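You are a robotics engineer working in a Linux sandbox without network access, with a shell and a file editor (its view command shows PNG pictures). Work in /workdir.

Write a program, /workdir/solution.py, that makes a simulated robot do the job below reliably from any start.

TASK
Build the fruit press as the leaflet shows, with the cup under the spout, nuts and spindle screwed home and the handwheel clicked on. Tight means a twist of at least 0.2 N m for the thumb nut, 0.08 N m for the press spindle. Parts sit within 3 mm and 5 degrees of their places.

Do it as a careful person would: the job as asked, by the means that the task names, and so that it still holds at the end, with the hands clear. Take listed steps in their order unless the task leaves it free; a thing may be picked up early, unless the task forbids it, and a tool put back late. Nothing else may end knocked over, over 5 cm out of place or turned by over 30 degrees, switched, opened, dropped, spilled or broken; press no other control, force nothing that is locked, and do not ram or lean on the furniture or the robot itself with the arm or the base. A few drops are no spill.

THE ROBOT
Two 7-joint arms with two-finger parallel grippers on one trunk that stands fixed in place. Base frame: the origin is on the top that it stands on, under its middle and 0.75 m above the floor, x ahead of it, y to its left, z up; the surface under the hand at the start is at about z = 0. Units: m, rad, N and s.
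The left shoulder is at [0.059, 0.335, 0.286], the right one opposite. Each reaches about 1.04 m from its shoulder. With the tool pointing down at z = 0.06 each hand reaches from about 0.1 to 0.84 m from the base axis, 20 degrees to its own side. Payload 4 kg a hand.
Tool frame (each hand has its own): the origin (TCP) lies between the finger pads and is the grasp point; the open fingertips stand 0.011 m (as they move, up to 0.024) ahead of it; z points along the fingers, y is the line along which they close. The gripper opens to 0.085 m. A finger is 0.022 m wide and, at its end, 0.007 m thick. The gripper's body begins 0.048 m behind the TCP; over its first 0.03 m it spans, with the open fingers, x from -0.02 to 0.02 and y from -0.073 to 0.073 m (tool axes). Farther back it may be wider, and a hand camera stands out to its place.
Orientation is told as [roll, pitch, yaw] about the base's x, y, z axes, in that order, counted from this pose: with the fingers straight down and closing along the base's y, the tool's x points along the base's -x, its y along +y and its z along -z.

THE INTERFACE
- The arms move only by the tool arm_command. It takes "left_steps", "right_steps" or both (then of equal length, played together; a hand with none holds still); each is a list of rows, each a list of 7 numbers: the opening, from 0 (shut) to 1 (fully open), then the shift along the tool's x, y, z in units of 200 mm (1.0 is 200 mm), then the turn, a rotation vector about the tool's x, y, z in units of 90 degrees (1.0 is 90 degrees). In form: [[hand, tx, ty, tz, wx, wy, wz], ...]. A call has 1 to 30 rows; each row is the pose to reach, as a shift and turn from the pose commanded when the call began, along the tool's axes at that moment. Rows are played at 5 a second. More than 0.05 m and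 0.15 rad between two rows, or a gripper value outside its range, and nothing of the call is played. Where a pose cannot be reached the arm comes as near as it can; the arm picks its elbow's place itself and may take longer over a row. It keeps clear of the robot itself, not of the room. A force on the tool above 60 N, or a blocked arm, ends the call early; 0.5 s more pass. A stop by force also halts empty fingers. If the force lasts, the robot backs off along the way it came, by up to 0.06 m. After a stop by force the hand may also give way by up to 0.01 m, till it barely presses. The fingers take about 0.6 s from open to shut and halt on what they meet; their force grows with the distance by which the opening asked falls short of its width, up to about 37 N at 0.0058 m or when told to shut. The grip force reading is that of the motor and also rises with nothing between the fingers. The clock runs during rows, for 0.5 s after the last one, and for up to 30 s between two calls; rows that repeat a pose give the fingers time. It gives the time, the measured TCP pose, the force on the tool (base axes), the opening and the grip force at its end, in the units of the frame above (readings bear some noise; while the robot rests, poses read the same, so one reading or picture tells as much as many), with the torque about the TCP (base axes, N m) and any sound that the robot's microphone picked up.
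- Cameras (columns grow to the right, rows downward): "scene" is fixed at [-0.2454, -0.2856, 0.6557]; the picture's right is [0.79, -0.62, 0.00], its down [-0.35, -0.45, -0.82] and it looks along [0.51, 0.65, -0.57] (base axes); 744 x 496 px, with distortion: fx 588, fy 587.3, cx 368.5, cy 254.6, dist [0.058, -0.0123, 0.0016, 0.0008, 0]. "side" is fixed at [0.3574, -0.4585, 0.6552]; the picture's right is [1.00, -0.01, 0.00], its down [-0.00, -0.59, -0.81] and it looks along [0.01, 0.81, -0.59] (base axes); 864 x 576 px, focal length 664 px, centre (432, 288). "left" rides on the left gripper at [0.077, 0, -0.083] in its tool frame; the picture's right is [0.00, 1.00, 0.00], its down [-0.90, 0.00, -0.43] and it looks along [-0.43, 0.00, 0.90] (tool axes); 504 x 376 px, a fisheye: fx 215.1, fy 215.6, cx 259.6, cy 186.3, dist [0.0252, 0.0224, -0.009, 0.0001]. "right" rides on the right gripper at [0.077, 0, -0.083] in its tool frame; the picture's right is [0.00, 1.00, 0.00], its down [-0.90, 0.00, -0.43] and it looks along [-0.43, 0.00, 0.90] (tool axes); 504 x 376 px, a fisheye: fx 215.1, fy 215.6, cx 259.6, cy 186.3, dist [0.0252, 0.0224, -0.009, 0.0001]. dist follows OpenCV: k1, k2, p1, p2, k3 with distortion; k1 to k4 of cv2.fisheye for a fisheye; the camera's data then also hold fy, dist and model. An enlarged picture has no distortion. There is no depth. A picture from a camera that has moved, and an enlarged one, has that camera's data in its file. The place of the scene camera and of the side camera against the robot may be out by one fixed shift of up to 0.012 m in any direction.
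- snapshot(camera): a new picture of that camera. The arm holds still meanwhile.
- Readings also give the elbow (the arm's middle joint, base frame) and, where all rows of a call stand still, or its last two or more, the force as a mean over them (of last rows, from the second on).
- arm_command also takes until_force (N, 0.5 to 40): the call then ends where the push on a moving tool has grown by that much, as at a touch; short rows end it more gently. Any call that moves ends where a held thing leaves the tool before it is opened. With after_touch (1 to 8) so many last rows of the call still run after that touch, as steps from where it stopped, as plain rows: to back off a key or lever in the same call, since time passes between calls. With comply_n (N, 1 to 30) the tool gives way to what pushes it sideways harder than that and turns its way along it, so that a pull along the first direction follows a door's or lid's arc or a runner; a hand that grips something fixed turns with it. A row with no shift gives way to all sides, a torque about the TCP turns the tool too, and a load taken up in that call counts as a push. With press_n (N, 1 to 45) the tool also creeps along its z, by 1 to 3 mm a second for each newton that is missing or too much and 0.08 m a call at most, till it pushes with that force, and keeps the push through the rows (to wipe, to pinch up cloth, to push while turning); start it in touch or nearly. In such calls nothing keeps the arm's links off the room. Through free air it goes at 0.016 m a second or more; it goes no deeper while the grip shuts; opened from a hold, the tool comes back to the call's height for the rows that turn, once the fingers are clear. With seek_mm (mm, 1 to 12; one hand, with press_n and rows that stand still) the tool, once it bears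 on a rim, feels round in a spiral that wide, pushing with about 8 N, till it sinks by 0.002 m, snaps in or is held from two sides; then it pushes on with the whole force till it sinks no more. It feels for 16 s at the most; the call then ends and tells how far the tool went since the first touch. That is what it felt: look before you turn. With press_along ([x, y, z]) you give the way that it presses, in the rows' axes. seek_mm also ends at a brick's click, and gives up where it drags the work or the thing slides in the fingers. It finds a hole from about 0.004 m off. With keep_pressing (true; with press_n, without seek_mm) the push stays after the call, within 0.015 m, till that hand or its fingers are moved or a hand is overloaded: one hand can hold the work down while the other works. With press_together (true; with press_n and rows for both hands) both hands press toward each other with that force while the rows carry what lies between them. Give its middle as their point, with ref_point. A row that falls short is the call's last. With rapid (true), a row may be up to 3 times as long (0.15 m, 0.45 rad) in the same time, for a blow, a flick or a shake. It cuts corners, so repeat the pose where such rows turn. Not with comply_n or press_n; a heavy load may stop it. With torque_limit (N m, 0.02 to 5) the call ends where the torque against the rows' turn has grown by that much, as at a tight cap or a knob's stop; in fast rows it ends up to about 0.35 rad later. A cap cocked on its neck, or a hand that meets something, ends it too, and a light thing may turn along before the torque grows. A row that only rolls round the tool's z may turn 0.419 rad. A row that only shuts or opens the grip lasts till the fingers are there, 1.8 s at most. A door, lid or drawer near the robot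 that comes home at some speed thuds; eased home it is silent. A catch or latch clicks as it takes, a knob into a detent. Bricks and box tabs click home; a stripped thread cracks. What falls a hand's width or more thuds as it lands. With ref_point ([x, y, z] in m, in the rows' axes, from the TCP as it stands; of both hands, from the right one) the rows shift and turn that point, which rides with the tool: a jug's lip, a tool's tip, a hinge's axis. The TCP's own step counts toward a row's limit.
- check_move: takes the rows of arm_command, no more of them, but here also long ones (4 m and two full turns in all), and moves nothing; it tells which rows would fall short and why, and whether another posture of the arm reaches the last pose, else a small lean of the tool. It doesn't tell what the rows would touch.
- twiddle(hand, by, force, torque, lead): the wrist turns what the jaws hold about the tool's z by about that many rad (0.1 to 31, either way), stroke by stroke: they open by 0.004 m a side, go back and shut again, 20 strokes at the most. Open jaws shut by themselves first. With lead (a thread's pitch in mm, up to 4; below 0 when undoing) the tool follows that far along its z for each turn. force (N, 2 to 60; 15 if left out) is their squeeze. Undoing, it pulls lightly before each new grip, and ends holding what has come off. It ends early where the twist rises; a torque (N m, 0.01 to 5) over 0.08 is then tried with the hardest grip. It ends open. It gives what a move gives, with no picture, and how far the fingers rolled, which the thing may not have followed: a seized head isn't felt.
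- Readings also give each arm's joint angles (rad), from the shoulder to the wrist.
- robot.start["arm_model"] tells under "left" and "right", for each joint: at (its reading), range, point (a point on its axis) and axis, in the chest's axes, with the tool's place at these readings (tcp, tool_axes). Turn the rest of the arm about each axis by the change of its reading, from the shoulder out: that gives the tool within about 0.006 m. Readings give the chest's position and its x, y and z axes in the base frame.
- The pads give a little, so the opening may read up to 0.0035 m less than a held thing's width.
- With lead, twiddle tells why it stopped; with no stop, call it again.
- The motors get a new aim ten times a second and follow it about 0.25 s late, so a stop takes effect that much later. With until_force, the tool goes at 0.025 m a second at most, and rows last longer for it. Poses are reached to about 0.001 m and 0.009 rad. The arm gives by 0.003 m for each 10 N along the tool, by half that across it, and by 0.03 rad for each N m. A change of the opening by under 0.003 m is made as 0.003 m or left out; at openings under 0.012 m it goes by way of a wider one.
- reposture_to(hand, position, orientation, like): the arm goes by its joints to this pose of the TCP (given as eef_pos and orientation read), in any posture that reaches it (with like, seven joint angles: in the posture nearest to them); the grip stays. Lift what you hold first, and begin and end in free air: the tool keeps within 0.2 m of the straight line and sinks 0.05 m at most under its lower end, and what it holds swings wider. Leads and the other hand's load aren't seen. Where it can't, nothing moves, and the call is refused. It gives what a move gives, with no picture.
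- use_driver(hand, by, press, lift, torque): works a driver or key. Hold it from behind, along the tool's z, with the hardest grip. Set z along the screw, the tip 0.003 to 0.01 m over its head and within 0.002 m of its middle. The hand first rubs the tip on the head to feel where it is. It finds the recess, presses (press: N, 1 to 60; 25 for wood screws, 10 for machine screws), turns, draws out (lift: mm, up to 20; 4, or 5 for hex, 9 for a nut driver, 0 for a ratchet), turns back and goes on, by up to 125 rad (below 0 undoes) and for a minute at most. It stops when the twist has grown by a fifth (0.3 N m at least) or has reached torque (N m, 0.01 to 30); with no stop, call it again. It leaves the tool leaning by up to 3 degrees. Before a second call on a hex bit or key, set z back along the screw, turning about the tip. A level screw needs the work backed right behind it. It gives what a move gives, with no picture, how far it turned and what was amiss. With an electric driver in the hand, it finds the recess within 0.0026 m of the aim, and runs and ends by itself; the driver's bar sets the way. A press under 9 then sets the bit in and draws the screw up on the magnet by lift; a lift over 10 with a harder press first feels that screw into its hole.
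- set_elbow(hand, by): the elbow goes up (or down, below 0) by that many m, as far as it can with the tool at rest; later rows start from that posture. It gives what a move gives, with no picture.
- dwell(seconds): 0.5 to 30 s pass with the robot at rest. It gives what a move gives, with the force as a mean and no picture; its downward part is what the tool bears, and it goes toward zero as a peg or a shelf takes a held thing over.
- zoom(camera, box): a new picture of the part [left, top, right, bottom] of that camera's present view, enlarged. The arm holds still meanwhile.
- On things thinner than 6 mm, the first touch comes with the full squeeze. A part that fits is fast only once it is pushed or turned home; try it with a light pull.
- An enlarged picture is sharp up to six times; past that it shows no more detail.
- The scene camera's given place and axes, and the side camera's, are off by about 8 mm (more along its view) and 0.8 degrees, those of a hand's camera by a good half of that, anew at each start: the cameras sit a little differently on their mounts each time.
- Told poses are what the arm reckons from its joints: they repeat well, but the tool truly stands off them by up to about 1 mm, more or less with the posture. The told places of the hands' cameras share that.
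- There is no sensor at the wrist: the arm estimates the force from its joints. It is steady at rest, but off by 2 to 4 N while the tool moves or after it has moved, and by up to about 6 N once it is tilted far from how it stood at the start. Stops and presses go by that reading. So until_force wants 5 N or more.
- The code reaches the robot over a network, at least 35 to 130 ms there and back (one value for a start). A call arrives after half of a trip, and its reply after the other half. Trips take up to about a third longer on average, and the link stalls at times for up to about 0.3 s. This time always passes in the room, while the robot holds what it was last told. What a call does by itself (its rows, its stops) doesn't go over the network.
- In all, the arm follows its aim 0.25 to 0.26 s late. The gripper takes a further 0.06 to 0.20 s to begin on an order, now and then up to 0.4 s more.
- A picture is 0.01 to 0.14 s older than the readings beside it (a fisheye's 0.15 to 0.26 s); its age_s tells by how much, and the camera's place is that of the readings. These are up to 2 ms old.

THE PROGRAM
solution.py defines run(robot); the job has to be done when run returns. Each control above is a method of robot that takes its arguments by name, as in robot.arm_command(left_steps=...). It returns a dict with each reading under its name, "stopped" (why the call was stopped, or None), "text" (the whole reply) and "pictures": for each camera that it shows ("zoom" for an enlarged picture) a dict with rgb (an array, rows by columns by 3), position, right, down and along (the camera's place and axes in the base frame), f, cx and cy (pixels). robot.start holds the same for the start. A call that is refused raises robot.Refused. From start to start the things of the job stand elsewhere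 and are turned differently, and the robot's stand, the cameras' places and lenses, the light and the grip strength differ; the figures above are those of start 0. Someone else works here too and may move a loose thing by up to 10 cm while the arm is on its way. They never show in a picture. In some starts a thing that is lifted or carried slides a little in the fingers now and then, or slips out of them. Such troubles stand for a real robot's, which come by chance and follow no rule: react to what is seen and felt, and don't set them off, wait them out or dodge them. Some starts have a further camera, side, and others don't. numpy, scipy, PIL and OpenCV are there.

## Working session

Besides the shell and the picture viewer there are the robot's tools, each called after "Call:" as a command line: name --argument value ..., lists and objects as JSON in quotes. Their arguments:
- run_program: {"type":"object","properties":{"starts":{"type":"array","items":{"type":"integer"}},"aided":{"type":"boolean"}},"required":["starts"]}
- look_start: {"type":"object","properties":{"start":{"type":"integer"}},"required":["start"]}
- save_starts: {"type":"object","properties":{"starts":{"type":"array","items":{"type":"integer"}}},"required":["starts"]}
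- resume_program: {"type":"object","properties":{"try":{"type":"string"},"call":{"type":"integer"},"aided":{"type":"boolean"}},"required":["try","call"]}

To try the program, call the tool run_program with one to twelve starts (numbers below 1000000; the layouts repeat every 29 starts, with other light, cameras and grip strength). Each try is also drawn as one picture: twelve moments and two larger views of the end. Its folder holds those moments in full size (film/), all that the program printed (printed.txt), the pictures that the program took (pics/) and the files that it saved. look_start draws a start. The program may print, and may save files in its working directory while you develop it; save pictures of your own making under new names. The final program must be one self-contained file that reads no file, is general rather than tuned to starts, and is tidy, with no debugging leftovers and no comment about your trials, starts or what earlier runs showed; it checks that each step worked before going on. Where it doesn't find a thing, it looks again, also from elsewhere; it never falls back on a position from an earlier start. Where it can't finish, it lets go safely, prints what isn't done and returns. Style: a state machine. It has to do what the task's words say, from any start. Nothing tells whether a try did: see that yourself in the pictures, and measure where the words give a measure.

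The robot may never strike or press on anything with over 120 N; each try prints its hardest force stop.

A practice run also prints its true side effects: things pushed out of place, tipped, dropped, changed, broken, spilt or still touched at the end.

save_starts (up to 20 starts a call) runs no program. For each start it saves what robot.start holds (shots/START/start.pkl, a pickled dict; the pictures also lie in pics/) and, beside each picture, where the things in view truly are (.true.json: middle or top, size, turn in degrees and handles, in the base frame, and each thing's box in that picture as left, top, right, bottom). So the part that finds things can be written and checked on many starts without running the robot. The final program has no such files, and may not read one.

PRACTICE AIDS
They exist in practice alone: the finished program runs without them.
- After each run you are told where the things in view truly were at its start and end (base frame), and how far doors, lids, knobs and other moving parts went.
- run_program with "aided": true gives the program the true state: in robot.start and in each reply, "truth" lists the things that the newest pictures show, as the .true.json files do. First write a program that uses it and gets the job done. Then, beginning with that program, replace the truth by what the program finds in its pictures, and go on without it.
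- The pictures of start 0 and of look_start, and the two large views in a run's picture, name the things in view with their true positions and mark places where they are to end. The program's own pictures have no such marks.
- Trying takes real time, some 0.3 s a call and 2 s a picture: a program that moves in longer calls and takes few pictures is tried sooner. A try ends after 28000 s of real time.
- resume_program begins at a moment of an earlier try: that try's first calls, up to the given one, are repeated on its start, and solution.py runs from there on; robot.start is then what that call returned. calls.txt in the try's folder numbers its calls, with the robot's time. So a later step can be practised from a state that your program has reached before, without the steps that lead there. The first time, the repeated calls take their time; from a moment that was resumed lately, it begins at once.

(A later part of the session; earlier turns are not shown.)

```bash
cd /workdir; cat src/g_search.py; cat src/h_plan.py | head -60
```

```text
# --------------------------------------------------------------------------------------- search

COARSE, FINE = (6, 4, 3, 2, 1.5, 1, 0.7), (3, 2, 1.5, 1, 0.7)
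ANYHOW, ON_TABLE, LOOSE = (6, 6, 6, 10, 10, 10), (8, 8, 0.5, 0.1, 0.1, 6), (3, 3, 2, 3, 3, 3)
LEVEL, STEADY, SEATED = (5, 5, 0.5, 0.1, 0.1, 4), (1.5, 1.5, 0.1, 0.03, 0.03, 1), (3, 3, 0.8, 3, 3, 3)
IN_HAND = (1.5, 1.5, 0.5, 0.8, 0.8, 2.5)
FAINT, CONVINCING, PLAIN = 0.42, 0.55, 0.8


def grid(middle, radius, step):
    """Points on a level disc."""
    ticks = np.arange(-radius, radius + step / 2, step)
    offsets = np.stack(np.meshgrid(ticks, ticks, 0.0), -1).reshape(-1, 3)
    return middle + offsets[norm(offsets, axis=1) <= radius]


def tint_around(shape, views, places, known=()):
    """The share of a shape's tint in the pictures about each place; where known bodies explain it, it counts less."""
    total, count = np.zeros((2, len(places)))
    for view in views:
        pixels = view.project(places)
        shown = view.inside(pixels, 0)
        if shown.any():
            size = int(min(1.2 * shape.radius * view.scale_at(places[shown].mean(0)), 400)) + 1
            columns, rows = np.int32(pixels[shown]).T
            total[shown] += cv2.blur(view.tinted(*shape.tints) * (1 - 0.7 * view.silhouette(known)), (size, size))[rows, columns]
            count[shown] += 1
    return total / np.maximum(count, 1)


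def tint_share(shape, pose, views, others):
    """How much of what the views show of a shape has its tint."""
    points, tinted = apply(pose, shape.inner), []
    for view in views:
        shown = points[view.shows(points) & ~hidden(points, view.eye, [view.gripper, *others])]
        tinted.extend(view.tinted(*shape.tints)[tuple(np.int32(view.project(shown)).T[::-1])])
    return (sum(tinted) + 1.5) / (len(tinted) + 3)


def judge(kind, pose, views, doubt, reaches, others, plane=np.eye(4)):
    """Fits a thing to the views; returns how well they show it by its edges and its tint, and its pose.

    Grey things mirror other tints. An underside has few edges, and so has to fit better.
    """
    shape = kind.shape
    views = [view for view in views if view.shows(apply(pose, shape.inner)).sum() > 10]
    if not views:
        return 0.0, pose
    pose, share = fit(shape, pose, views, doubt, reaches, others, plane)
    tinted = tint_share(shape, pose, views, others) / (0.5 if "grey" in shape.tints else 0.75)
    return share * np.sqrt(min(tinted, 1)) - 0.06 * (pose[2, 2] < -0.5 and not kind.reversible), pose


def exposure(shape, pose, views, others):
    """How much of a shape the views have in sight."""
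    points = apply(pose, shape.edges[::3, :3])
    return np.any([view.shows(points) & ~hidden(points, view.eye, [view.gripper, *others]) for view in views], 0).mean()


def crowding(shape, pose, views, others):
    """How much of what the views show right round a shape is neither the table nor a known thing."""
    strange = []
    for view in views:
        if view.shows(apply(pose, shape.centre)):
            gaps = cv2.distanceTransform(np.uint8(~view.silhouette([(shape, pose)])), cv2.DIST_L2, 3) / view.scale_at(pose[:3, 3])
            strange.extend(~view.tinted("wood", "oak")[(abs(gaps - 7) < 3) & ~view.silhouette([view.gripper, *others])])
    return sum(strange) / max(len(strange), 1)


def likely_poses(shape, views, places, attitudes, slack, apart, most=6):
    """The few places and attitudes, no two alike, at which the views best show a shape's edges."""
    if not len(places):
        return []
    attitudes, shortlist, found = np.array(attitudes), [], []
    for k, support in enumerate(edge_support(shape, views, places, attitudes @ shift(*-shape.centre), slack)):
        shortlist += [(support[at], k, at) for at in np.argsort(-support)[:20 + 2000 // len(attitudes)] if support[at] > 0.4]
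    for _, k, at in sorted(shortlist, reverse=True):
        if all(norm(places[at] - place) > apart or (attitudes[k] * attitude).sum() < 2 + 2 * np.cos(np.radians(25)) for place, attitude in found):
            found.append((places[at], attitudes[k]))
            if len(found) == most:
                break
    return [shift(*place) @ attitude @ shift(*-shape.centre) for place, attitude in found]


def poses_near(kind, pose, views, plane, spread):
    """Likely poses of a thing that has shifted by up to the spread and turned a little within a plane."""
    axes, shape = frame(axes=plane[:3, :3]), kind.shape
    spins = kind.symmetry == ROUND and abs(pose[:3, 2] @ plane[:3, 2]) > 0.99
    angles = [0] if spins else np.linspace(-24, 24, 2 * int(shape.radius / 6) + 3)
    attitudes = [axes @ turn("z", angle) @ axes.T @ frame(axes=pose[:3, :3]) for angle in angles]
    step = 1 + spread / 42
    return likely_poses(shape, views, apply(pose, shape.centre) + apply(axes, grid(0, spread, step)), attitudes, 0.9 * step, 2.7 * step)


def slack_for(shape):
    """How coarsely (mm) the table may be searched for a shape."""
    return float(np.clip(shape.radius / 18, 2.2, 9))


def on_map(view, image, z):
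    """A picture, as it falls on the map's cells at a height; 0 outside it."""
    lens = np.array([[view.focal, 0, view.middle[0]], [0, view.focal, view.middle[1]], [0, 0, 1]])
    cells = np.array([[0, MAP_CELL, MAP_ORIGIN[0]], [MAP_CELL, 0, MAP_ORIGIN[1]], [0, 0, z], [0, 0, 1]])
    return cv2.warpPerspective(np.uint8(image), lens @ inv(view.camera)[:3] @ cells, MAP_SIZE[::-1], flags=cv2.INTER_NEAREST | cv2.WARP_INVERSE_MAP)


class Table:
    """What is known of the table: the things on it, its walls, and the heights of whatever else stands there."""

    ROBOT_ROWS, TALLEST = int((140 - MAP_ORIGIN[0]) / MAP_CELL), 160

    def __init__(self):
        self.things, self.lost, self.refuted = [], [], []
        self.corner, self.wood = np.zeros(2), np.zeros(MAP_SIZE, int)
        self.clutter = np.full(MAP_SIZE, 260, np.float32)
        self.clutter[:self.ROBOT_ROWS] = 0

    def all(self, kind):
        return [thing for thing in self.things if thing.kind is kind]

    def around(self, thing, pose):
        """The other bodies that are near a thing, if it stands at a pose with all that it carries."""
        change, middle = pose @ inv(thing.pose), apply(pose, thing.kind.shape.centre)
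        others = [Thing(other.kind, change @ other.pose) if other.rides_on(thing) else other for other in self.things if other is not thing]
        near = [other.body for other in others if norm((other.middle - middle)[:2]) < other.kind.shape.radius + thing.kind.shape.radius + 60]
        return [*near, (CLAMP, shift()), (COLUMNS, shift())]

    def move(self, thing, pose):
        change = pose @ inv(thing.pose)
        for other in self.things:
            if other is thing or other.rides_on(thing):
                other.pose = change @ other.pose

    def put(self, thing, pose, on=None):
        self.lost.remove(thing)
        self.things.append(thing)
        thing.pose, thing.on = pose, on

    def lose(self, thing):
        self.things.remove(thing)
        self.lost.append(thing)
        thing.on = None

    def refute(self, thing):
        self.refuted.append(Thing(thing.kind, thing.pose))

    def heights(self, without=()):
        return np.maximum(self.clutter, height_map([(CLAMP, shift()), *(thing.body for thing in self.things if thing not in without)]))

    def find_walls(self, views):
        """The walls stand where the wood ends, ahead and on the left."""
        self.wood += sum(np.array([0, -1, 1])[on_map(view, 1 + view.tinted("wood"), 0)] for view in views)
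        cells = np.argwhere(cv2.morphologyEx(np.uint8(self.wood > 0), cv2.MORPH_OPEN, np.ones((15, 15))))
        if len(cells):
            self.corner = MAP_ORIGIN + MAP_CELL * cells.max(0) - 5

    def find_leaflets(self, views):
        """A leaflet stands where no view shows wood within its footprint, and some show wood before and beside it."""
        bare = functools.reduce(np.maximum, (on_map(view, view.tinted("wood"), 0) for view in views))
        pattern = np.ones((50, 190), np.float32)
        pattern[10:, 10:-10] = -0.7
        scores = cv2.filter2D(np.float32(bare), -1, pattern / (pattern > 0).sum(), anchor=(95, 10), borderType=cv2.BORDER_CONSTANT)
        scores[cells_of(self.corner - 120)[0]:] = 0
        while scores.max() > 0.55:
            row, column = np.unravel_index(scores.argmax(), MAP_SIZE)
            scores[:, max(column - 170, 0):column + 170] = 0
            self.things.append(Thing(LEAFLET, shift(*MAP_ORIGIN + MAP_CELL * np.array([row - 1, column]))))

    def map_clutter(self, views):
        """Keeps as clutter the space through which no view sees the table or a known thing."""
        beyond, bodies = np.ones(MAP_SIZE, bool), [thing.body for thing in self.things]
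        beyond[tuple(slice(cell) for cell in cells_of(self.corner - 10))] = False
        verdicts = []
        for view in views:
            pixels = np.stack(np.meshgrid(*map(np.arange, view.rgb.shape[1::-1])), -1)
            rays = np.dstack([(pixels - view.middle) / view.focal, np.ones(pixels.shape[:2])]) @ view.camera[:3, :3].T
            ground = view.eye - rays * view.eye[2] / rays[..., 2:]
            clear = view.tinted("wood") | beyond[cells_of(ground)] | ndimage.maximum_filter(view.silhouette(bodies), 15)
            verdicts.append((1 + clear) * ~view.silhouette([view.gripper]))
        self.clutter[:] = 0
        for z in range(10, self.TALLEST + 1, 10):
            taken = functools.reduce(np.maximum, (on_map(view, verdict, z) for view, verdict in zip(views, verdicts))) == 1
            self.clutter[cv2.morphologyEx(np.uint8(taken), cv2.MORPH_OPEN, np.ones((3, 3))) > 0] = z + 10 if z < self.TALLEST else 2 * z
        self.clutter[:self.ROBOT_ROWS] = 0

    def match(self, thing, views, doubt, reaches, plane=np.eye(4), spread=21.0, lookalikes=False):
        """How well the views show a thing at or near its known pose, and where."""
        def rate(pose, reaches):
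            return judge(thing.kind, pose, views, doubt, reaches, self.around(thing, pose), plane)

        def better(match, rivals, toll):
            """A rival has to be better by a margin, and by a toll for each mm and degree that it is farther off."""
            return max([match, *rivals], key=lambda rival: rival[0] - 0.04 * (rival is not match) - toll * sum(thing.distance_from(rival[1])))

        match = rate(thing.pose, reaches)
        if match[0] < PLAIN:
            match = better(match, [rate(pose, FINE) for pose in poses_near(thing.kind, thing.pose, views, plane, spread)], 0.17 / spread)
        return better(match, [rate(match[1] @ change, COARSE) for change in thing.kind.lookalikes if lookalikes], 0)

    def rate(self, thing, poses, views, doubt, slack):
        """Pairs of merit and pose for some guesses at where a lost thing is."""
        found, reaches = [], [reach for reach in (14, 8, 5, 3, 2) if reach < 2.5 * slack]
        for pose in poses:
            others = self.around(thing, pose)
            merit, pose = judge(thing.kind, pose, views, doubt, reaches, others)
            points = apply(pose, thing.kind.shape.inner)
            buried = np.any([points[:, 2] < -2, *(shape.distances(apply(inv(at), points)) < -2 for shape, at in others)], 0).mean()
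            merit *= min(exposure(thing.kind.shape, pose, views, others) / 0.7, 1)
            found.append((merit - buried - 0.35 * crowding(thing.kind.shape, pose, views, others), pose))
        return found

    def search_table(self, thing, rests, views, middle, radius):
        """Where a thing may lie on the table within a radius."""
        kind, shape, found = thing.kind, thing.kind.shape, []
        slack, taken = slack_for(shape), height_map([other.body for other in self.things])
        for rest in rests:
            lying = kind.resting(rest)
            places = grid(np.r_[middle[:2], apply(lying, shape.centre)[2]], radius, 1.3 * slack)
            places = places[(taken[cells_of(places)] == 0) & (places[:, :2] < self.corner - 15).all(1)]
            fill = (height_map([(shape, lying)])[cells_of(grid(0, 0.68 * shape.radius, 2))] > 0).mean()
            places = places[tint_around(shape, views, places) > 0.45 * fill]
            period = 360 / kind.symmetry if abs(rest[2, 2]) > 0.99 else 360
            yaws = np.linspace(0, period, int(np.radians(period) * shape.radius / (2.4 * slack)) + 1, endpoint=False)
            poses = likely_poses(shape, views, places, [turn("z", yaw) @ rest for yaw in yaws], slack, 7 * slack)
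            found += self.rate(thing, poses, views, ON_TABLE, slack)
        return found

    def search_scans(self, thing, rests, scans):
        """Where a thing may lie on the table; a match counts by how well the other lookouts bear it out."""
        shape, found = thing.kind.shape, []
        matches = [match for views in scans for match in self.search_table(thing, rests, views, (340, views[0].eye[1]), 420)]
        for merit, pose in sorted(matches, key=itemgetter(0), reverse=True)[:12]:
            others = self.around(thing, pose)
            merits = [self.rate(thing, [pose], views, ON_TABLE, slack_for(shape))[0][0] for views in scans if exposure(shape, pose, views, others) > 0.7]
            found.append(((merit + np.median(merits + [merit / 2] * (len(merits) < 2))) / 2, pose))
        return found

    def search_above(self, thing, views, middle, radius):
        """Where a thing may lie, in any attitude, on or against other things within a radius."""
        kind, shape = thing.kind, thing.kind.shape
        slack = float(np.clip(shape.radius / 12, 2.4, 8))
        places = np.concatenate([grid(np.r_[middle[:2], z], radius, 1.4 * slack) for z in np.arange(4, 230, 1.4 * slack)])
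        tops = ndimage.maximum_filter(self.heights(), int(2 * shape.radius / MAP_CELL))[cells_of(places)]
        places = places[(tops > 0) & (places[:, 2] < tops + 0.7 * shape.radius)]
        attitudes = [attitude for attitude in attitudes_of(np.degrees(2.6 * slack / shape.radius), 360 / kind.symmetry)
                     if attitude[2, 2] > -0.1 or not kind.reversible]
        tints = tint_around(shape, views, places, [other.body for other in self.things if other.kind.shape.tints == shape.tints])
        best = np.argsort(-tints)[:int(1e7 / len(attitudes))]
        places = places[best[tints[best] > 0.1]]
        return self.rate(thing, likely_poses(shape, views, places, attitudes, slack, 3 * slack, 20), views, ANYHOW, slack)

    def trust(self, thing, match):
        """A match counts for less far from the stand, and each time that a closer look has refuted it."""
        merit, pose = match
        remote = sum(max(norm(pose[:2, 3] - stand.middle[:2]) - 400, 0) for stand in self.all(STAND))
        return merit - remote / 1500 - 0.12 * sum(other.kind is thing.kind and other.is_at(pose, 8, 20) for other in self.refuted)

    def adopt(self, thing, matches):
        """Gives a lost thing the pose of its best match, if that convinces; returns whether it does."""
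        best = max(matches, key=lambda match: self.trust(thing, match), default=None)
        if not best or self.trust(thing, best) < CONVINCING:
            return False
        self.put(thing, best[1])
        blots, count = ndimage.label(self.clutter)
        covered = ndimage.mean(ndimage.maximum_filter(height_map([thing.body]) > 0, 21), blots, range(count + 1))
        self.clutter[(covered > 0.7)[blots]] = 0
        return True

    def find(self, thing, views, middle, radius):
        """Looks for a lost thing in some views of one place."""
        matches = self.search_table(thing, thing.kind.rests, views, middle, radius) + self.rate(thing, [thing.pose], views, LOOSE, 3)
        if all(self.trust(thing, match) < PLAIN for match in matches):
            matches += self.search_above(thing, views, middle, radius)
        return self.adopt(thing, matches)

    def review(self, views, middle):
        """Checks the things in sight about a place. A fixture that has moved takes along what it carries."""
        for thing in [thing for thing in self.things if norm((thing.middle - middle)[:2]) < 130 + thing.kind.shape.radius / 2]:
            others, fixture = self.around(thing, thing.pose), not thing.kind.pinches
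            in_sight = 0 if thing.kind is LEAFLET else exposure(*thing.body, views, others)
            if in_sight < 0.35:
                continue
            match = self.match(thing, views, LEVEL if fixture else LOOSE, COARSE, spread=110 if fixture else 4)
            if match[0] < PLAIN and not fixture:
                leaning = [judge(thing.kind, thing.pose @ turn(axis, lean), views, LOOSE, COARSE, others) for axis in "xy" for lean in (10, -10)]
                match = max([match, *(rival for rival in leaning if rival[0] > match[0] + 0.15)], key=itemgetter(0))
            merit, pose = self.trust(thing, match), match[1]
            if merit > FAINT and thing.is_at(pose, 8, max(7, 300 / thing.kind.shape.radius)):
                continue
            if fixture:
                self.move(thing, pose if merit > CONVINCING else thing.pose)
            elif merit > PLAIN:
                thing.pose, thing.on = pose, None
            elif in_sight > 0.7 or not thing.on:
                self.refute(thing)
                self.lose(thing)


# ------------------------------------------------------------------------------------- planning


@dataclass(eq=False)
class Transfer:
    """How one hand takes a part from a source pose to a goal pose; the grip is the tool's pose in the part's frame."""

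    cost: float
    side: str
    pinch: Pinch
    grip: np.ndarray
    source: np.ndarray
    goal: np.ndarray
    final: bool = True


class Planner:
    """Chooses hand and grip for a part, with the other arm parked.

    The map errs on the safe side; with daring (mm) the hand may feel its way into that much of it to take the part.
    """

    PITCHES, STEEPEST, BACK_OFF = range(-144, 145, 12), 64, 30.0
    EASY, DEAREST = 24.0, 60.0

    def __init__(self, table, part, failures=(), daring=0):
        self.table, self.kind, self.source, self.failures, self.daring = table, part.kind, part.pose, failures, daring
        self.space = Space(table.heights(without=[part]), table.corner, dict.fromkeys(SHOULDERS, PARKED))
        self.costs = {}

    def alike(self, pose):
        """The poses that look the same; those of a round part begin with its y axis level."""
        if self.kind.symmetry == ROUND and abs(pose[2, 2]) < 0.99:
            pose = pose @ turn("z", np.degrees(np.arctan2(pose[2, 1], pose[2, 0])))
        return [pose @ same for same in self.kind.turns]

    def takes(self, pinch, pitch, poses):
        """The poses in which this grip comes from above, with what its lean costs and how deep the fingers may go."""
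        found = []
        for pose in poses:
            lean = (pose @ pinch.place @ pointing(0, pitch))[2]
            height = lean[3] - Thing(self.kind, pose).bottom
            if -lean[2] > np.cos(np.radians(self.STEEPEST if height < 100 else 88)) and abs(lean[1]) < 0.6:
                room = height - 11 * abs(lean[0]) - (pinch.opening / 2 + 8) * abs(lean[1]) - 2
                depth = min(pinch.reach, room / -lean[2])
                if depth > -6:
                    found.append((np.arccos(min(-lean[2], 1)) ** 2 * 8 + 12 * abs(lean[1]) + (pinch.reach - depth) / 4, depth, pose))
        return [take for take in found if take[0] < min(cost for cost, _, _ in found) + 1.5]

    def effort(self, side, tool, opening, daring=0):
        """What it costs an arm to bring its hand to a pose from above."""
        key = side, opening, tool.round(1).tobytes()
        if key not in self.costs:
            skin, cost = hand_skin(opening), 0.0
            for pose, grace in ((tool, daring), (raised(tool @ shift(z=-self.BACK_OFF), 70), 0)):
                found = self.space.around(apply(pose, skin)) + grace > -3 and self.space.reach(side, pose, skin)
                if not found or found[1] + grace < -3:
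                    cost = np.inf
```

```bash
cd /workdir; cat src/h_plan.py | tail -n +61; head -230 src/i_builder.py
```

```text
                    break
                cost += 0.7 * strain(found[0]) + 0.15 * abs(found[0][6]) + max(10 - found[1] - grace, 0) ** 2 / 8
            self.costs[key] = cost
        return self.costs[key]

    def direct(self, source, goal):
        """The best transfer between two poses, or None."""
        ends, grips, best = (self.alike(source), self.alike(goal)), [], None
        for pinch in self.kind.pinches:
            for pitch in self.PITCHES:
                takes = [self.takes(pinch, pitch, poses) for poses in ends]
                depth = min((depth for end in takes for _, depth, _ in end), default=0)
                if all(takes) and self.kind.admits(pinch, pitch, round(depth)):
                    grip = pinch.grip(pitch, depth)
                    sight = (takes[1][0][2] @ grip)[2, :3] @ CAMERA_MOUNT[:3, 3] / norm(CAMERA_MOUNT[:3, 3])
                    cost = pinch.cost + sum(min(take[0] for take in end) for end in takes) + 8 * max(0.7 - sight, 0)
                    grips.append((cost, pinch, grip, takes))
        for least, pinch, grip, takes in sorted(grips, key=itemgetter(0)):
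            for side in SHOULDERS:
                cost, poses = least + 4 * sum(failed.side == side and failed.pinch is pinch for failed in self.failures), []
                for end, daring in zip(takes, (self.daring * (source is self.source), 0)):
                    if cost < (best.cost if best else self.DEAREST):
                        effort, pose = min(((self.effort(side, pose @ grip, pinch.opening, daring), pose) for _, _, pose in end), key=itemgetter(0))
                        cost, poses = cost + effort, [*poses, pose]
                if cost < (best.cost if best else self.DEAREST):
                    best = Transfer(cost, side, pinch, grip, *poses)
        return best

    def best(self, goal):
        """A direct transfer, unless one by way of the table is much easier; without a goal, one to a free spot."""
        if goal is None:
            return self.away()
        direct = self.direct(self.source, goal)
        if direct and direct.cost < self.EASY:
            return direct
        return min(filter(None, (direct, self.relay(goal))), key=lambda transfer: transfer.cost, default=None)

    def free_spots(self, near):
        """Places on the table with room around them, near ones first."""
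        points = grid(np.r_[near[:2], 0], 450, 15)
        points = points[points[:, 0] > 170]
        rooms = cv2.distanceTransform(np.uint8(self.space.field[0] > 0), cv2.DIST_L2, 5)[cells_of(points)] * MAP_CELL
        rooms = np.minimum(rooms, (self.table.corner - points[:, :2]).min(1) - 60) - self.kind.shape.radius
        spots = []
        for k in np.argsort(norm(points[:, :2] - near[:2], axis=1) - 5 * rooms.clip(None, 60)):
            if rooms[k] > 12 and all(norm(points[k] - spot) > 90 for spot in spots):
                spots.append(points[k])
        return spots[:8]

    def stops(self, spot):
        """The poses in which the part may rest at a spot."""
        for rest in self.kind.rests:
            level = abs(rest[2, 2]) > 0.99
            for yaw in np.arange(0, 360 / self.kind.symmetry if level else 360, 30 if level else 45):
                yield flat(*spot[:2], yaw) @ self.kind.resting(rest)

    def aside(self, transfer, hold, near):
        """Where a part that is in the hand can be put down, or None."""
        skin, options = hand_skin(transfer.pinch.opening), []
        for spot in self.free_spots(near):
            for pose in (pose for stop in self.stops(spot) for pose in self.alike(stop)):
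                tool = pose @ inv(hold)
                if -tool[2, 2] > np.cos(np.radians(self.STEEPEST + 8)) and apply(tool, skin)[:, 2].min() > 0:
                    options.append((self.effort(transfer.side, tool, transfer.pinch.opening) + 8 * (1 + tool[2, 2]), pose))
            if any(cost < self.EASY for cost, _ in options):
                break
        cost, pose = min(options, key=itemgetter(0), default=(np.inf, None))
        return pose if cost < self.DEAREST else None

    def away(self):
        """A transfer to the nearest free spot that will do, or None."""
        for spot in self.free_spots(self.source[:3, 3]):
            options = [option for option in (self.direct(self.source, stop) for stop in self.stops(spot)) if option]
            if options:
                return replace(min(options, key=lambda option: option.cost), final=False)
        return None

    def relay(self, goal):
        """The first of two transfers by way of the table; failing that, one that turns the part nearer to upright."""
        source, options = self.source, []
        for spot in self.free_spots((source[:3, 3] + goal[:3, 3]) / 2):
            for stop in self.stops(spot):
                second = self.direct(stop, goal)
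                first = (second or stop[2, 2] > source[2, 2] + 0.5) and self.direct(source, stop)
                if first:
                    options.append(replace(first, cost=first.cost + (second.cost if second else self.DEAREST) + 3, final=False))
            if any(option.cost < self.EASY + 6 for option in options):
                break
        return min(options, key=lambda option: option.cost, default=None)


# -------------------------------------------------------------------------------- state machine

LOOKOUTS = [("left", 440, 100), ("left", 255, 290), ("left", 440, 500), ("left", 255, 700), ("right", 255, -80), ("right", 440, -300), ("right", 255, -520)]
INVENTORY = [STAND, PAN, FULL_RACK, *[STAVE] * 6, YOKE, HOOP, PLUNGER, HOLDER, CUP, WHEEL, NUT, NUT, SPINDLE]
ATTEMPTS, SEARCHES, SETBACKS = 14, 4, 40


class State(Enum):
    SURVEY = auto()
    CALIBRATE = auto()
    TAKE_STOCK = auto()
    CHOOSE = auto()
    REVIEW = auto()
    SEARCH = auto()
    APPROACH = auto()
    GRIP = auto()
    CARRY = auto()
    SEAT = auto()
    PUT_DOWN = auto()
    CHECK = auto()
    SCREW = auto()
    PRESS = auto()
    RECOVER = auto()
    FINISH = auto()


class Builder:
    """The state machine: each state is the method of its name, which returns the next state."""

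    def __init__(self, robot):
        self.robot, self.table, self.steps = robot, Table(), leaflet_steps()
        self.hands = {side: Hand(robot, side) for side in SHOULDERS}
        self.hand, self.parked = self.hands["left"], set()
        self.scans, self.doubts = [], []
        self.surveyed = self.clicked = False
        self.setbacks = self.searches = self.reviews = 0
        self.stand = self.step = self.part = self.transfer = self.place = self.hold = self.first_hold = None

    def run(self):
        state = State.SURVEY
        while state:
            try:
                state = getattr(self, state.name.lower())()
            except (Setback, self.robot.Refused) as setback:
                print(f"{state.name.lower()}: {setback}")
                self.setbacks += 1
                if state is State.FINISH:
                    break
                if isinstance(setback, Slipped):
                    self.hand.held_width, self.part.pose = None, self.hand.tool @ self.hold
                    self.table.lose(self.part)
                state = State.RECOVER if self.setbacks < SETBACKS else State.FINISH
        undone = [step.name for step in self.steps if not step.done]
        print("Not done: " + ", ".join(undone) if undone else "The fruit press is built.")

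    # Moving

    def space(self):
        held = [self.part] if self.hand.held_width else []
        return Space(self.table.heights(without=held), self.table.corner, {side: hand.joints for side, hand in self.hands.items()})

    def skin(self):
        skin = hand_skin(self.hand.gap)
        return np.r_[skin, apply(self.hold, self.part.kind.shape.skin)] if self.hand.held_width else skin

    def travel(self, joints):
        """Takes the working arm to a posture; returns whether there is a clear way."""
        hand = self.hand
        route = next(self.space().routes(hand.side, hand.joints, joints, self.skin()), None)
        if route is None:
            return False
        self.parked.discard(hand.side)
        rise, postures = route
        if rise:
            hand.move(raised(hand.aim, rise), settle=0)
        for station in postures:
            start = hand.joints
            pieces = int((abs(station - start) / (0.9, 0.9, 0.9, 0.9, 0.9, 0.9, 2.5)).max()) + 1
            for piece in range(1, pieces + 1):
                hand.swing(start + (station - start) * piece / pieces)
        if abs(postures[-1] - joints).max() > 0.01:
            hand.move(forward(hand.side, joints)[2])
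        return True

    def reach(self, tool):
        """Takes the working hand to a pose; returns whether it has room there and on the way."""
        found = self.space().reach(self.hand.side, tool, self.skin())
        return bool(found) and found[1] > -3 and self.travel(found[0])

    def go(self, tool):
        if not self.reach(tool):
            raise Setback("the hand has no room where it is to go")

    def park(self, side):
        if side not in self.parked:
            self.hand = self.hands[side]
            if not self.travel(PARKED):
                raise Setback("there is no clear way for the arm")
            self.parked.add(side)

    def use(self, side):
        """Works with one hand from now on, with the other arm out of its way."""
        self.park("right" if side == "left" else "left")
        self.hand = self.hands[side]
        return self.hand

    def bring(self, tools, sides, opening, room=3):
        """Brings a hand, opened as asked, to whichever of some poses with their costs is easiest; returns whether it could.

        tools gives the poses for an arm.
        """
        space, options = self.space(), []
        space.postures = dict.fromkeys(SHOULDERS, PARKED)
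        for side in sides:
            for cost, tool in tools(side):
                found = space.reach(side, tool, hand_skin(opening))
                if found and found[1] > room:
                    options.append((cost + strain(found[0]) - min(found[1], 20) + 2 * (side != self.hand.side), side, found[0]))
        for _, side, joints in sorted(options, key=itemgetter(0))[:2]:
            self.use(side).set_opening(opening)
            if self.travel(joints):
                return True
        return False

    def face(self, point, yaw, distance, sides, opening=FULL_OPENING):
        """Points a hand's camera at a point from one side; returns whether it could."""
        tools = []
        for pitch in (0, -12, 12, 24):
            camera = pointing(yaw, pitch) @ CAMERA_MOUNT
            tools.append((abs(pitch) / 6, shift(*point) @ frame(axes=camera[:3, :3]) @ shift(z=-distance) @ inv(CAMERA_MOUNT)))
        return self.bring(lambda side: tools, sides, opening, room=18)

    # Seeing

    def scan(self):
        """Pictures the whole table from above."""
        self.scans = []
        for side, x, y in LOOKOUTS:
            camera = pointing(180, (440 - x) / 20) @ CAMERA_MOUNT
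            camera[:3, 3] = x, y, 650 - x / 4
            if y < self.table.corner[1] - 110:
                self.use(side).set_opening(FULL_OPENING)
                if self.reach(camera @ inv(CAMERA_MOUNT)):
                    self.scans.append(self.hand.look_about())
                    if not self.surveyed:
                        self.table.find_walls(self.scans[-1])

    def discover(self, thing, rests):
        """Looks for a lost thing in the scans; returns whether it is there."""
        table = self.table
        if not table.adopt(thing, table.search_scans(thing, rests, self.scans)):
            return False
        if thing.kind is FULL_RACK:
            thing.kind = RACK
            for stave, slot in zip([other for other in table.lost if other.kind is STAVE], RACK_SLOTS):
                table.put(stave, thing.pose @ slot, thing)
        return True

    def measure(self, thing, doubt, reaches, view=None, least=CONVINCING, **options):
        """Looks at a thing and corrects its pose; returns whether it is there."""
        view = view or self.hand.look(thing.middle, thing.kind.shape.radius + reaches[0] + 10)
        merit, pose = self.table.match(thing, [view], doubt, reaches, **options)
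        if merit > least:
            self.table.move(thing, pose)
        return merit > least

    def missing(self, thing):
        self.table.refute(thing)
        raise Setback(f"the {thing.kind.name} is not where it seemed to be")

    def measure_held(self):
        """Sees how the part sits in the fingers, where it can only slide and turn between the pads."""
        tool, part = self.hand.tool, self.part
        for _ in range(3):
            view = self.hand.look(apply(tool @ self.hold, part.kind.shape.centre), part.kind.shape.radius + 14)
            part.pose = tool @ self.first_hold
            self.measure(part, IN_HAND, COARSE[1:], view, plane=tool @ turn("x", 90))
            self.hold = inv(tool) @ part.pose
            if part.is_at(tool @ self.first_hold, 2.5, 3):
                break
            self.first_hold = self.hold

    def measure_base(self):
        """Looks at where the step's part is to go; returns whether its base is there."""
        if self.hand.held_width:
            self.part.pose = self.hand.tool @ self.hold
        place = (self.base.pose @ self.step.place)[:3, 3]
        view = self.hand.look(np.r_[place[:2], (place[2] + self.base.pose[2, 3]) / 2 + 10], self.step.focus)
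        return self.measure(self.base, STEADY, FINE, view, least=FAINT)

    def doubt(self, point):
        """Has a place looked at from all sides before the work goes on."""
        if all(norm(point[:2] - other[:2]) > 70 for other in self.doubts):
            self.doubts.append(np.r_[point[:2], 90 if norm(point[:2] - self.stand.middle[:2]) < 120 else 25])
        return State.CHOOSE

    # Keeping track

    @property
    def base(self):
        """What the present step's part goes on."""
        return next((step.part for step in self.steps if step.kind is self.step.base), self.stand)

    @property
    def goal(self):
        """Where the held part is to come to rest."""
        return self.base.pose @ self.place if self.transfer.final else self.transfer.goal

    def loose_parts(self):
        placed = [step.part for step in self.steps]
        return [thing for thing in self.table.things if thing.kind.pinches and thing not in placed]

    def next_step(self):
        """The first step that is not done, after taking back those whose part has left its place."""
        for step in self.steps:
            if step.part and not step.part.on:
                step.part, step.done = None, False
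        return next((step for step in self.steps if not step.done), None)

    def complete(self, how):
        step = self.step
        step.done, step.part.pose = True, self.base.pose @ step.place
        print(f"{step.name}: {how}")
        following = self.next_step()
        return self.doubt(self.stand.middle) if following is None or following.kind is HOOP else State.CHOOSE

    def errands(self, goal):
        """What may be moved for the present step, the most wanted first: parts with their goal, or with None to put them aside."""
```

```bash
cd /workdir; tail -n +231 src/i_builder.py; cat src_run.py; cat x2.py
```

```text
        step, loose = self.step, self.loose_parts()
        placed = [other for other in self.steps if other.part]
        later = [other.part for other in self.steps[self.steps.index(step):] if other.part]
        on_top = [other.part for other in placed if other.kind is placed[-1].kind and not other.perch]
        if later and later[-1].kind is not step.kind:
            return [(part, None) for part in on_top]
        strays = [part for part in loose if not part.on and part.bottom > 6 and norm((part.middle - self.stand.middle)[:2]) < 130]
        wanted = sorted(strays, key=lambda part: -part.middle[2]) or sorted(
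            (part for part in loose if part.kind is step.kind), key=lambda part: (bool(part.on), norm(part.middle - goal[:3, 3])))
        if not wanted:
            return []

        def gap(part):
            if part in later and not strays:
                return norm((part.middle - goal[:3, 3])[:2])
            return wanted[0].kind.shape.distances(apply(inv(wanted[0].pose) @ part.pose, part.kind.shape.skin)).min()

        in_the_way = sorted((part for part in loose + (on_top if strays else later) if part not in wanted and gap(part) < 50), key=gap)
        return [(part, goal if part.kind is step.kind else None) for part in wanted] + [(part, None) for part in in_the_way]

    # The states

    def survey(self):
        table = self.table
        table.things, table.lost = [], [Thing(kind, shift()) for kind in INVENTORY]
        self.stand = table.lost[0]
        for hand in self.hands.values():
            hand.lens.error = np.zeros(6)
        if not self.setbacks:
            table.find_walls([self.hand.look(apply(self.hand.tool @ CAMERA_MOUNT, (0, 0, 100)), 110)])
        self.scan()
        table.find_leaflets(sum(self.scans, []))
        if not self.discover(self.stand, STAND.rests):
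            raise Setback("the stand is not to be seen")
        table.map_clutter(sum(self.scans, []))
        return State.CALIBRATE

    def calibrate(self):
        stand = self.stand
        for side in ("right", "left"):
            hand, views, finger_views = self.use(side), [], []
            for yaw, distance, opening in ((60, 330, 85), (140, 410, 50), (220, 330, 20), (300, 410, 85)):
                if self.face(apply(stand.pose, (15, 0, 60)), bearing(side, stand.pose) + yaw + 25 * self.setbacks, distance, [side], opening):
                    views.append(hand.look(stand.middle, 150))
                hand.set_opening(opening)
                finger_views.append(hand.look(apply(hand.tool, (11, 0, 0)), opening / 2 + 22))
            for _ in range(2):
                stand.pose = calibrate(hand.lens, finger_views, STAND.shape, stand.pose, views)
                _, pose = self.table.match(stand, views, LEVEL, FINE, lookalikes=True) if views else (0, stand.pose)
                stand.pose = flat(*pose[:2, 3], yaw_of(pose))
            if any(judge(STAND, stand.pose, [view], STEADY, FINE, [])[0] < CONVINCING for view in views):
                self.missing(stand)
        return State.TAKE_STOCK

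    def take_stock(self):
        table = self.table
        table.things = [self.stand]
        table.find_leaflets(sum(self.scans, []))
        for thing in table.lost:
            thing.pose = self.stand.pose
        for thing in table.lost[:]:
            if thing.kind is not STAVE:
                self.discover(thing, thing.kind.rests[:1])
        table.map_clutter(sum(self.scans, []))
        self.surveyed = True
        return State.CHOOSE

    def choose(self):
        if self.doubts:
            return State.REVIEW
        if not any(thing.kind.pinches for thing in self.table.lost):
            self.searches = 0
        elif self.searches < SEARCHES:
            return State.SEARCH
        step = self.step = self.next_step()
        if step is None or step.attempts > ATTEMPTS:
            return State.FINISH
        place = self.base.pose @ step.place
        step.part = step.part or next((part for part in self.loose_parts() if part.kind is step.kind and part.sits_at(place, step.perch)), None)
        step.attempts += 1
        if step.part:
            step.part.on = self.base
            return State.SCREW if step.lead else State.PRESS if step.perch else self.complete("in place")
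        errands = self.errands(raised(place, step.perch))
        for part, goal in errands:
            self.transfer = Planner(self.table, part, step.failures, step.daring).best(goal)
            if self.transfer:
                self.part, part.pose, self.place = part, self.transfer.source, inv(self.base.pose) @ self.transfer.goal
                return State.APPROACH
        self.part = errands[0][0] if errands else next((part for part in self.loose_parts() if part.kind is step.kind), None)
        step.attempts, step.daring = step.attempts + 2, step.daring + 9
        raise Setback(f"no hand can take the {step.kind.name} to its place")

    def review(self):
        point, views = self.doubts.pop(0), []
        self.reviews += 1
        for yaw in 47 * self.reviews + np.array([0, 120, 240]):
            if any(self.face(point, yaw + change, 400, SHOULDERS) for change in (0, 35, -35)):
                views.append(self.hand.look(point, 190))
        if views:
            self.table.review(views, point)
            for thing in self.table.lost[:]:
                if thing.kind.pinches:
                    self.table.find(thing, views, point, 210)
        return State.CHOOSE

    def search(self):
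        """Looks for the lost parts all over the table, and every other time about the things that hide most."""
        print("looking for the " + ", the ".join(thing.kind.name for thing in self.table.lost))
        self.searches += 1
        if self.searches % 2:
            self.scan()
            for thing in self.table.lost[:]:
                if thing in self.table.lost:
                    self.discover(thing, thing.kind.rests)
        else:
            for thing in [self.stand, *self.table.all(RACK), *self.table.lost]:
                self.doubt(thing.middle)
        return State.CHOOSE

    def approach(self):
        hand, part = self.use(self.transfer.side), self.part
        hand.set_opening(self.transfer.pinch.opening)
        ready = part.pose @ self.transfer.grip @ shift(z=-Planner.BACK_OFF)
        self.go(raised(ready, max(25, 125 - ready[2, 3])))
        if not self.measure(part, LEVEL, COARSE, lookalikes=True):
            self.missing(part)
        return State.GRIP if part.is_at(self.transfer.source, 6, 8) else State.CHOOSE

    def grip(self):
        hand, part, pinch, grip = self.hand, self.part, self.transfer.pinch, self.transfer.grip
        ready = grip @ shift(z=-Planner.BACK_OFF)
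        hand.home_in(part.pose @ ready)
        if not self.measure(part, LEVEL, FINE):
            self.missing(part)
        if not part.is_at(self.transfer.source, 8, 10):
            hand.rise(50)
            return State.CHOOSE
        hand.home_in(part.pose @ ready)
        hand.feel(hand.aim @ shift(z=Planner.BACK_OFF))
        if norm(hand.tool[:3, 3] - (part.pose @ grip)[:3, 3]) > 4:
            raise Setback(f"the fingers met something on their way round the {part.kind.name}")
        hand.set_opening(0)
        if not hand.holds(pinch.width):
            hand.set_opening(pinch.opening)
            raise Setback(f"the fingers did not close on the {part.kind.name}")
        hand.held_width, part.on = hand.gap, None
        self.hold = self.first_hold = twist(untwist(inv(hand.tool) @ part.pose @ grip) * (1, 0, 1, 0, 1, 0)) @ inv(grip)
        if part.kind is STAVE and self.transfer.final and part.is_at(self.goal, 9, 16):
            hand.feel(self.goal @ inv(self.hold), pace=2)
            part.pose = self.goal
            return State.CHECK
        beside = ndimage.maximum_filter(self.table.heights(without=[part]), 3)[cells_of(apply(part.pose, part.kind.shape.skin))]
        if beside.max() > part.top + 20:
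            hand.feel(part.pose @ ready)
        if hand.feel(raised(hand.aim, np.clip(beside.max() - part.bottom + 12, 35, 90)), force=25):
            part.pose = hand.tool @ self.hold
            hand.set_opening(pinch.opening)
            raise Setback(f"the {part.kind.name} is caught")
        return State.CARRY

    def carry(self):
        self.measure_held()
        self.go(raised(self.goal, self.step.hover - self.step.perch + 30 if self.transfer.final else 25) @ inv(self.hold))
        return State.SEAT if self.transfer.final else State.PUT_DOWN

    def seat(self):
        hand, step = self.hand, self.step
        hover = step.hover - step.perch

        def shortfall():
            return (hand.tool @ self.hold)[2, 3] - self.goal[2, 3] - step.drop

        if not self.measure_base():
            raise Setback(f"the {step.base.name} is not where it was")
        for attempt in range(3):
            self.measure_held()
            hand.home_in(raised(self.goal, hover) @ inv(self.hold))
            self.measure_base()
            self.measure_held()
            hand.home_in(raised(self.goal, hover) @ inv(self.hold))
            hand.feel(raised(hand.aim, (step.drop or -3) - hover), force=8, pace=3)
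            if 4 < shortfall() < (hover if attempt else hover - 14):
                hand.play([hand.aim] * 4, press_n=9, seek_mm=4, press_along=(-hand.aim[2, :3]).tolist())
            if shortfall() < 4:
                self.part.pose = raised(hand.tool @ self.hold, -step.drop - shortfall())
                return State.CHECK
            hand.rise(hover - step.drop - shortfall() + 5)
        raise Setback(f"the {step.name} does not go into its place")

    def put_down(self):
        hand = self.hand
        self.measure_held()
        if not hand.feel(raised(self.goal, 12) @ inv(self.hold)):
            hand.feel(raised(hand.aim, -17), force=6, pace=2.5)
        self.part.pose = self.goal
        return State.CHECK

    def check(self):
        hand, part, final = self.hand, self.part, self.transfer.final
        hand.set_opening(self.transfer.pinch.opening)
        hand.rise(45)
        if self.measure(part, SEATED if final else LEVEL, COARSE) and (not final or part.sits_at(self.goal)):
            return State.CHOOSE
        return self.doubt(part.middle)

    def screw(self):
        step, part = self.step, self.step.part
        pinch = part.kind.pinches[0]
        height = pinch.grip(0, pinch.reach)[2, 3]

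        def over(side, lift=0.0):
            """The tool at the end of a stroke."""
            return shift(*part.middle[:2], part.bottom + height + lift) @ pointing(bearing(side, part.pose) + 90)

        if not self.bring(lambda side: [(0, over(side, 45))], SHOULDERS, pinch.opening):
            raise Setback(f"no hand reaches the {step.name}")
        hand, side = self.hand, self.hand.side
        self.measure_base()
        if not self.measure(part, SEATED, FINE):
            raise Setback(f"the {step.name} is not where it was")
        hand.home_in(over(side, 22))
        self.measure(part, SEATED, FINE)
        hand.home_in(over(side))
        tight = False
        for _ in range(int(2 * step.perch / step.lead) + 8):
            hand.play([over(side) @ turn("z", roll) for roll in (*np.linspace(0, -180, 9), -180)])
            stopped = hand.call("twiddle", hand=side, by=np.pi, lead=step.lead, torque=step.torque)
            hand.opening, tight = hand.gap, stopped and "twist" in hand.reply["stopped"]
            self.measure(part, (0.3, 0.3, 3, 0.3, 0.3, 0.1), FINE)
            if stopped:
                break
        hand.rise(45)
        self.measure_base()
        if not (self.measure(part, LOOSE, FINE) and tight and part.sits_at(self.base.pose @ step.place)):
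            raise Setback(f"the {step.name} is not home and tight")
        return self.complete("screwed home")

    def press(self):
        step, part = self.step, self.step.part
        cap = apply(part.pose, (0, 0, 18 + fingertip(0)))
        if not self.bring(lambda side: [(0, shift(*cap) @ shift(z=35) @ pointing(yaw)) for yaw in range(0, 360, 30)], SHOULDERS, 0):
            raise Setback(f"no hand reaches the {step.name}")
        hand = self.hand
        hand.home_in(frame(cap + (0, 0, 8), hand.aim[:3, :3]))
        hand.feel(raised(hand.aim, -14), force=8, pace=3)
        hand.play([hand.aim] * 12, press_n=min(27 + 3 * step.attempts, 45))
        self.clicked |= bool(hand.reply.get("heard"))
        hand.rise(40)
        hand.set_opening(FULL_OPENING)
        self.measure_base()
        place = self.base.pose @ step.place
        if not (self.measure(part, LOOSE, FINE) and part.sits_at(place) and (self.clicked or part.is_at(place, 1.2, 5))):
            raise Setback(f"the {step.name} has not clicked on")
        return self.complete("clicked on")

    def recover(self):
        """Backs off, puts a held part aside, and has the place of the setback looked at."""
        hand = self.hand
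        if hand.tool[2, 3] < 300:
            hand.rise(40)
        if not self.surveyed:
            return State.SURVEY
        self.doubt(hand.tool[:3, 3] if hand.held_width or not self.part else self.part.middle)
        if self.transfer:
            self.step.failures.append(self.transfer)
        if not hand.held_width:
            return State.CHOOSE
        spot = Planner(self.table, self.part).aside(self.transfer, self.hold, hand.tool[:3, 3])
        self.transfer = replace(self.transfer, goal=self.transfer.source if spot is None else spot, final=False)
        return State.CARRY

    def finish(self):
        hand = self.hand
        if hand.held_width:
            hand.feel(raised(hand.aim, -hand.tool[2, 3]), force=6)
            hand.set_opening(self.transfer.pinch.opening)
            hand.rise(50)
        for side in (hand.side, *SHOULDERS):
            self.park(side)
        return None

def run(robot):
    Builder(robot).run()


# ---- development logging (not part of the final program)
import pickle, time, os, sys, traceback, warnings
warnings.filterwarnings('ignore', 'Gimbal')
np.set_printoptions(precision=1, suppress=True, linewidth=220)
LOG = dict(n=0, t=0.0, b=None, calls=0, merits=[])
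def say(*a):
    with open('log.txt', 'a') as f: f.write(f"[{LOG['t']:.0f} c{LOG['calls']} cpu{time.process_time():.0f}] " + ' '.join(str(x) for x in a) + '\n')
def show(T): return np.r_[T[:3, 3], np.degrees(Rotation.from_matrix(T[:3, :3]).as_euler('xyz'))]
def diff(A, B):
    d = untwist(inv(A) @ B); return np.r_[d[:3], np.degrees(d[3:])]
def pack(v): return dict(tool=v.tool, gap=v.gap, focal=v.focal, middle=v.middle, side=v.side, png=cv2.imencode('.jpg', v.rgb, [1, 96, cv2.IMWRITE_JPEG_SAMPLING_FACTOR, cv2.IMWRITE_JPEG_SAMPLING_FACTOR_444])[1])
def draw(v, items, others=(), reach=1):
    im = np.ascontiguousarray(v.rgb[..., ::-1]).copy()
    for shape, pose in items:
        m = Matches(v, shape, pose, reach, [*others, v.gripper]); ok = m.agreeing(pose)
        for u, k in zip(v.project(apply(pose, m.points)), ok): cv2.circle(im, tuple(int(a) for a in np.round(u * 16)), 14, (0, 255, 0) if k else (255, 0, 255), -1, cv2.LINE_AA, 4)
    return im
def snapshot_state(b):
    T = b.table.things
    return dict(things=[(t.kind.name, t.pose) for t in T], on=[T.index(t.on) if t.on in T else None for t in T], lost=[(t.kind.name, t.pose) for t in b.table.lost],
                corner=b.table.corner, err={s: h.lens.error.copy() for s, h in b.hands.items()}, done=[s.done for s in b.steps],
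                joints={s: h.joints for s, h in b.hands.items()}, t=LOG['t'], calls=LOG['calls'])
class Spy:
    def __init__(s, robot): s.r = robot; s.start = robot.start; s.Refused = robot.Refused
    def __getattr__(s, name):
        def call(**k):
            LOG['calls'] += 1
            try: r = getattr(s.r, name)(**k)
            except s.r.Refused as e: say('  REFUSED', name, str(e)[:200], np.round(LOG['b'].hand.joints, 2).tolist(), np.round(k.get('like', 0), 2).tolist()); raise
            LOG['t'] = r.get('time_s', LOG['t'])
            if 'truth' in r and name == 'zoom': LOG['truth'] = r['truth']
            if 'seek_mm' in k: say('  SEEK')
            if r.get('stopped') or r.get('heard'): say('  stop', name, (r.get('stopped') or '')[:110], 'heard', r.get('heard'))
            return r
        return call
_zoom = Hand.zoom
def zoom(s, box):
    v = _zoom(s, box); v.side = s.side; v.n = LOG['n'] = LOG['n'] + 1; LOG['last'] = v
    with open('views.pkl', 'ab') as f: pickle.dump(dict(pack(v), n=v.n, state=snapshot_state(LOG['b']), truth=LOG.pop('truth', None)), f)
    return v
Hand.zoom = zoom
_match = Table.match
def match(s, thing, views, doubt, *a, **k):
    LOG['merits'] = []; r = _match(s, thing, views, doubt, *a, **k); v = views[-1]; m = LOG['merits']
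    what = 'many' if len(views) > 1 else 'base' if doubt is STEADY else 'held' if doubt is IN_HAND else 'measure'
    say(f'  v{v.n}', what, thing.kind.name, 'OK' if r[0] > CONVINCING else 'FAIL', '%.2f' % r[0], '(%.2f %.2f of %d)' % (m[0], max(m[1:]), len(m) - 1) if m[1:] else '', 'd', diff(thing.pose, r[1]), '->', show(r[1]))
    if len(views) == 1: cv2.imwrite(f'v{v.n:03d}.jpg', draw(v, [(thing.kind.shape, r[1])], s.around(thing, r[1])))
    return r
Table.match = match
_judge = judge
def judge(*a, **k):
    r = _judge(*a, **k); LOG['merits'].append(r[0]); return r
_adopt = Table.adopt
def adopt(s, thing, matches):
    r = _adopt(s, thing, matches); m = sorted(matches, key=lambda m: -m[0])
    say('  adopt', r, thing.kind.name, *(('%.2f' % m[0][0], show(m[0][1]), 'next', ['%.2f' % k for k, p in m if norm(p[:3, 3] - m[0][1][:3, 3]) > 15][:2]) if m else ()))
    return r
Table.adopt = adopt
_review = Table.review
def review(s, views, p): say('  views', [v.n for v in views]); return _review(s, views, p)
Table.review = review
def wrap_state(name):
    f = getattr(Builder, name)
    def g(s):
        say(name.upper(), s.step.name if s.step else '', s.hand.side, s.doubts[0] if name == 'review' else '')
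        try: r = f(s)
        except Exception as e: say('  EXC', type(e).__name__, e); raise
        if name == 'choose' and r is State.APPROACH:
            t = s.transfer; lean = lambda P: round(np.degrees(np.arccos(min(1, -(P @ t.grip)[2, 2]))))
            say('  plan', s.step.name.replace(' ', '_'), s.part.kind.name, t.side, 'cost %.1f' % t.cost, 'w', t.pinch.width, 'lean', lean(t.source), lean(t.goal), '' if t.final else 'RELAY', show(t.source), show(t.goal))
        if name == 'calibrate': say('  lens', *[h.lens.error * [1, 1, 1, 1e3, 1e3, 1e3] for h in s.hands.values()], show(s.stand.pose), s.table.corner, np.round(LOG['merits'][-4:], 2).tolist())
        if name in ('take_stock', 'search'): pickle.dump(dict(snapshot_state(s), clutter=s.table.clutter.astype(np.uint16), lens={k: h.lens.data for k, h in s.hands.items()}), open(f'table{LOG["n"]}.pkl', 'wb'))
        return r
    setattr(Builder, name, g)
for _s in State: wrap_state(_s.name.lower())
def run(robot):
    b = LOG['b'] = Builder(Spy(robot))
    try: b.run()
    except Exception: say(traceback.format_exc()); print(traceback.format_exc()[-600:])
    say('END', *[f'\n    {t.kind.name} {show(t.pose)}' for t in b.table.things])
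```

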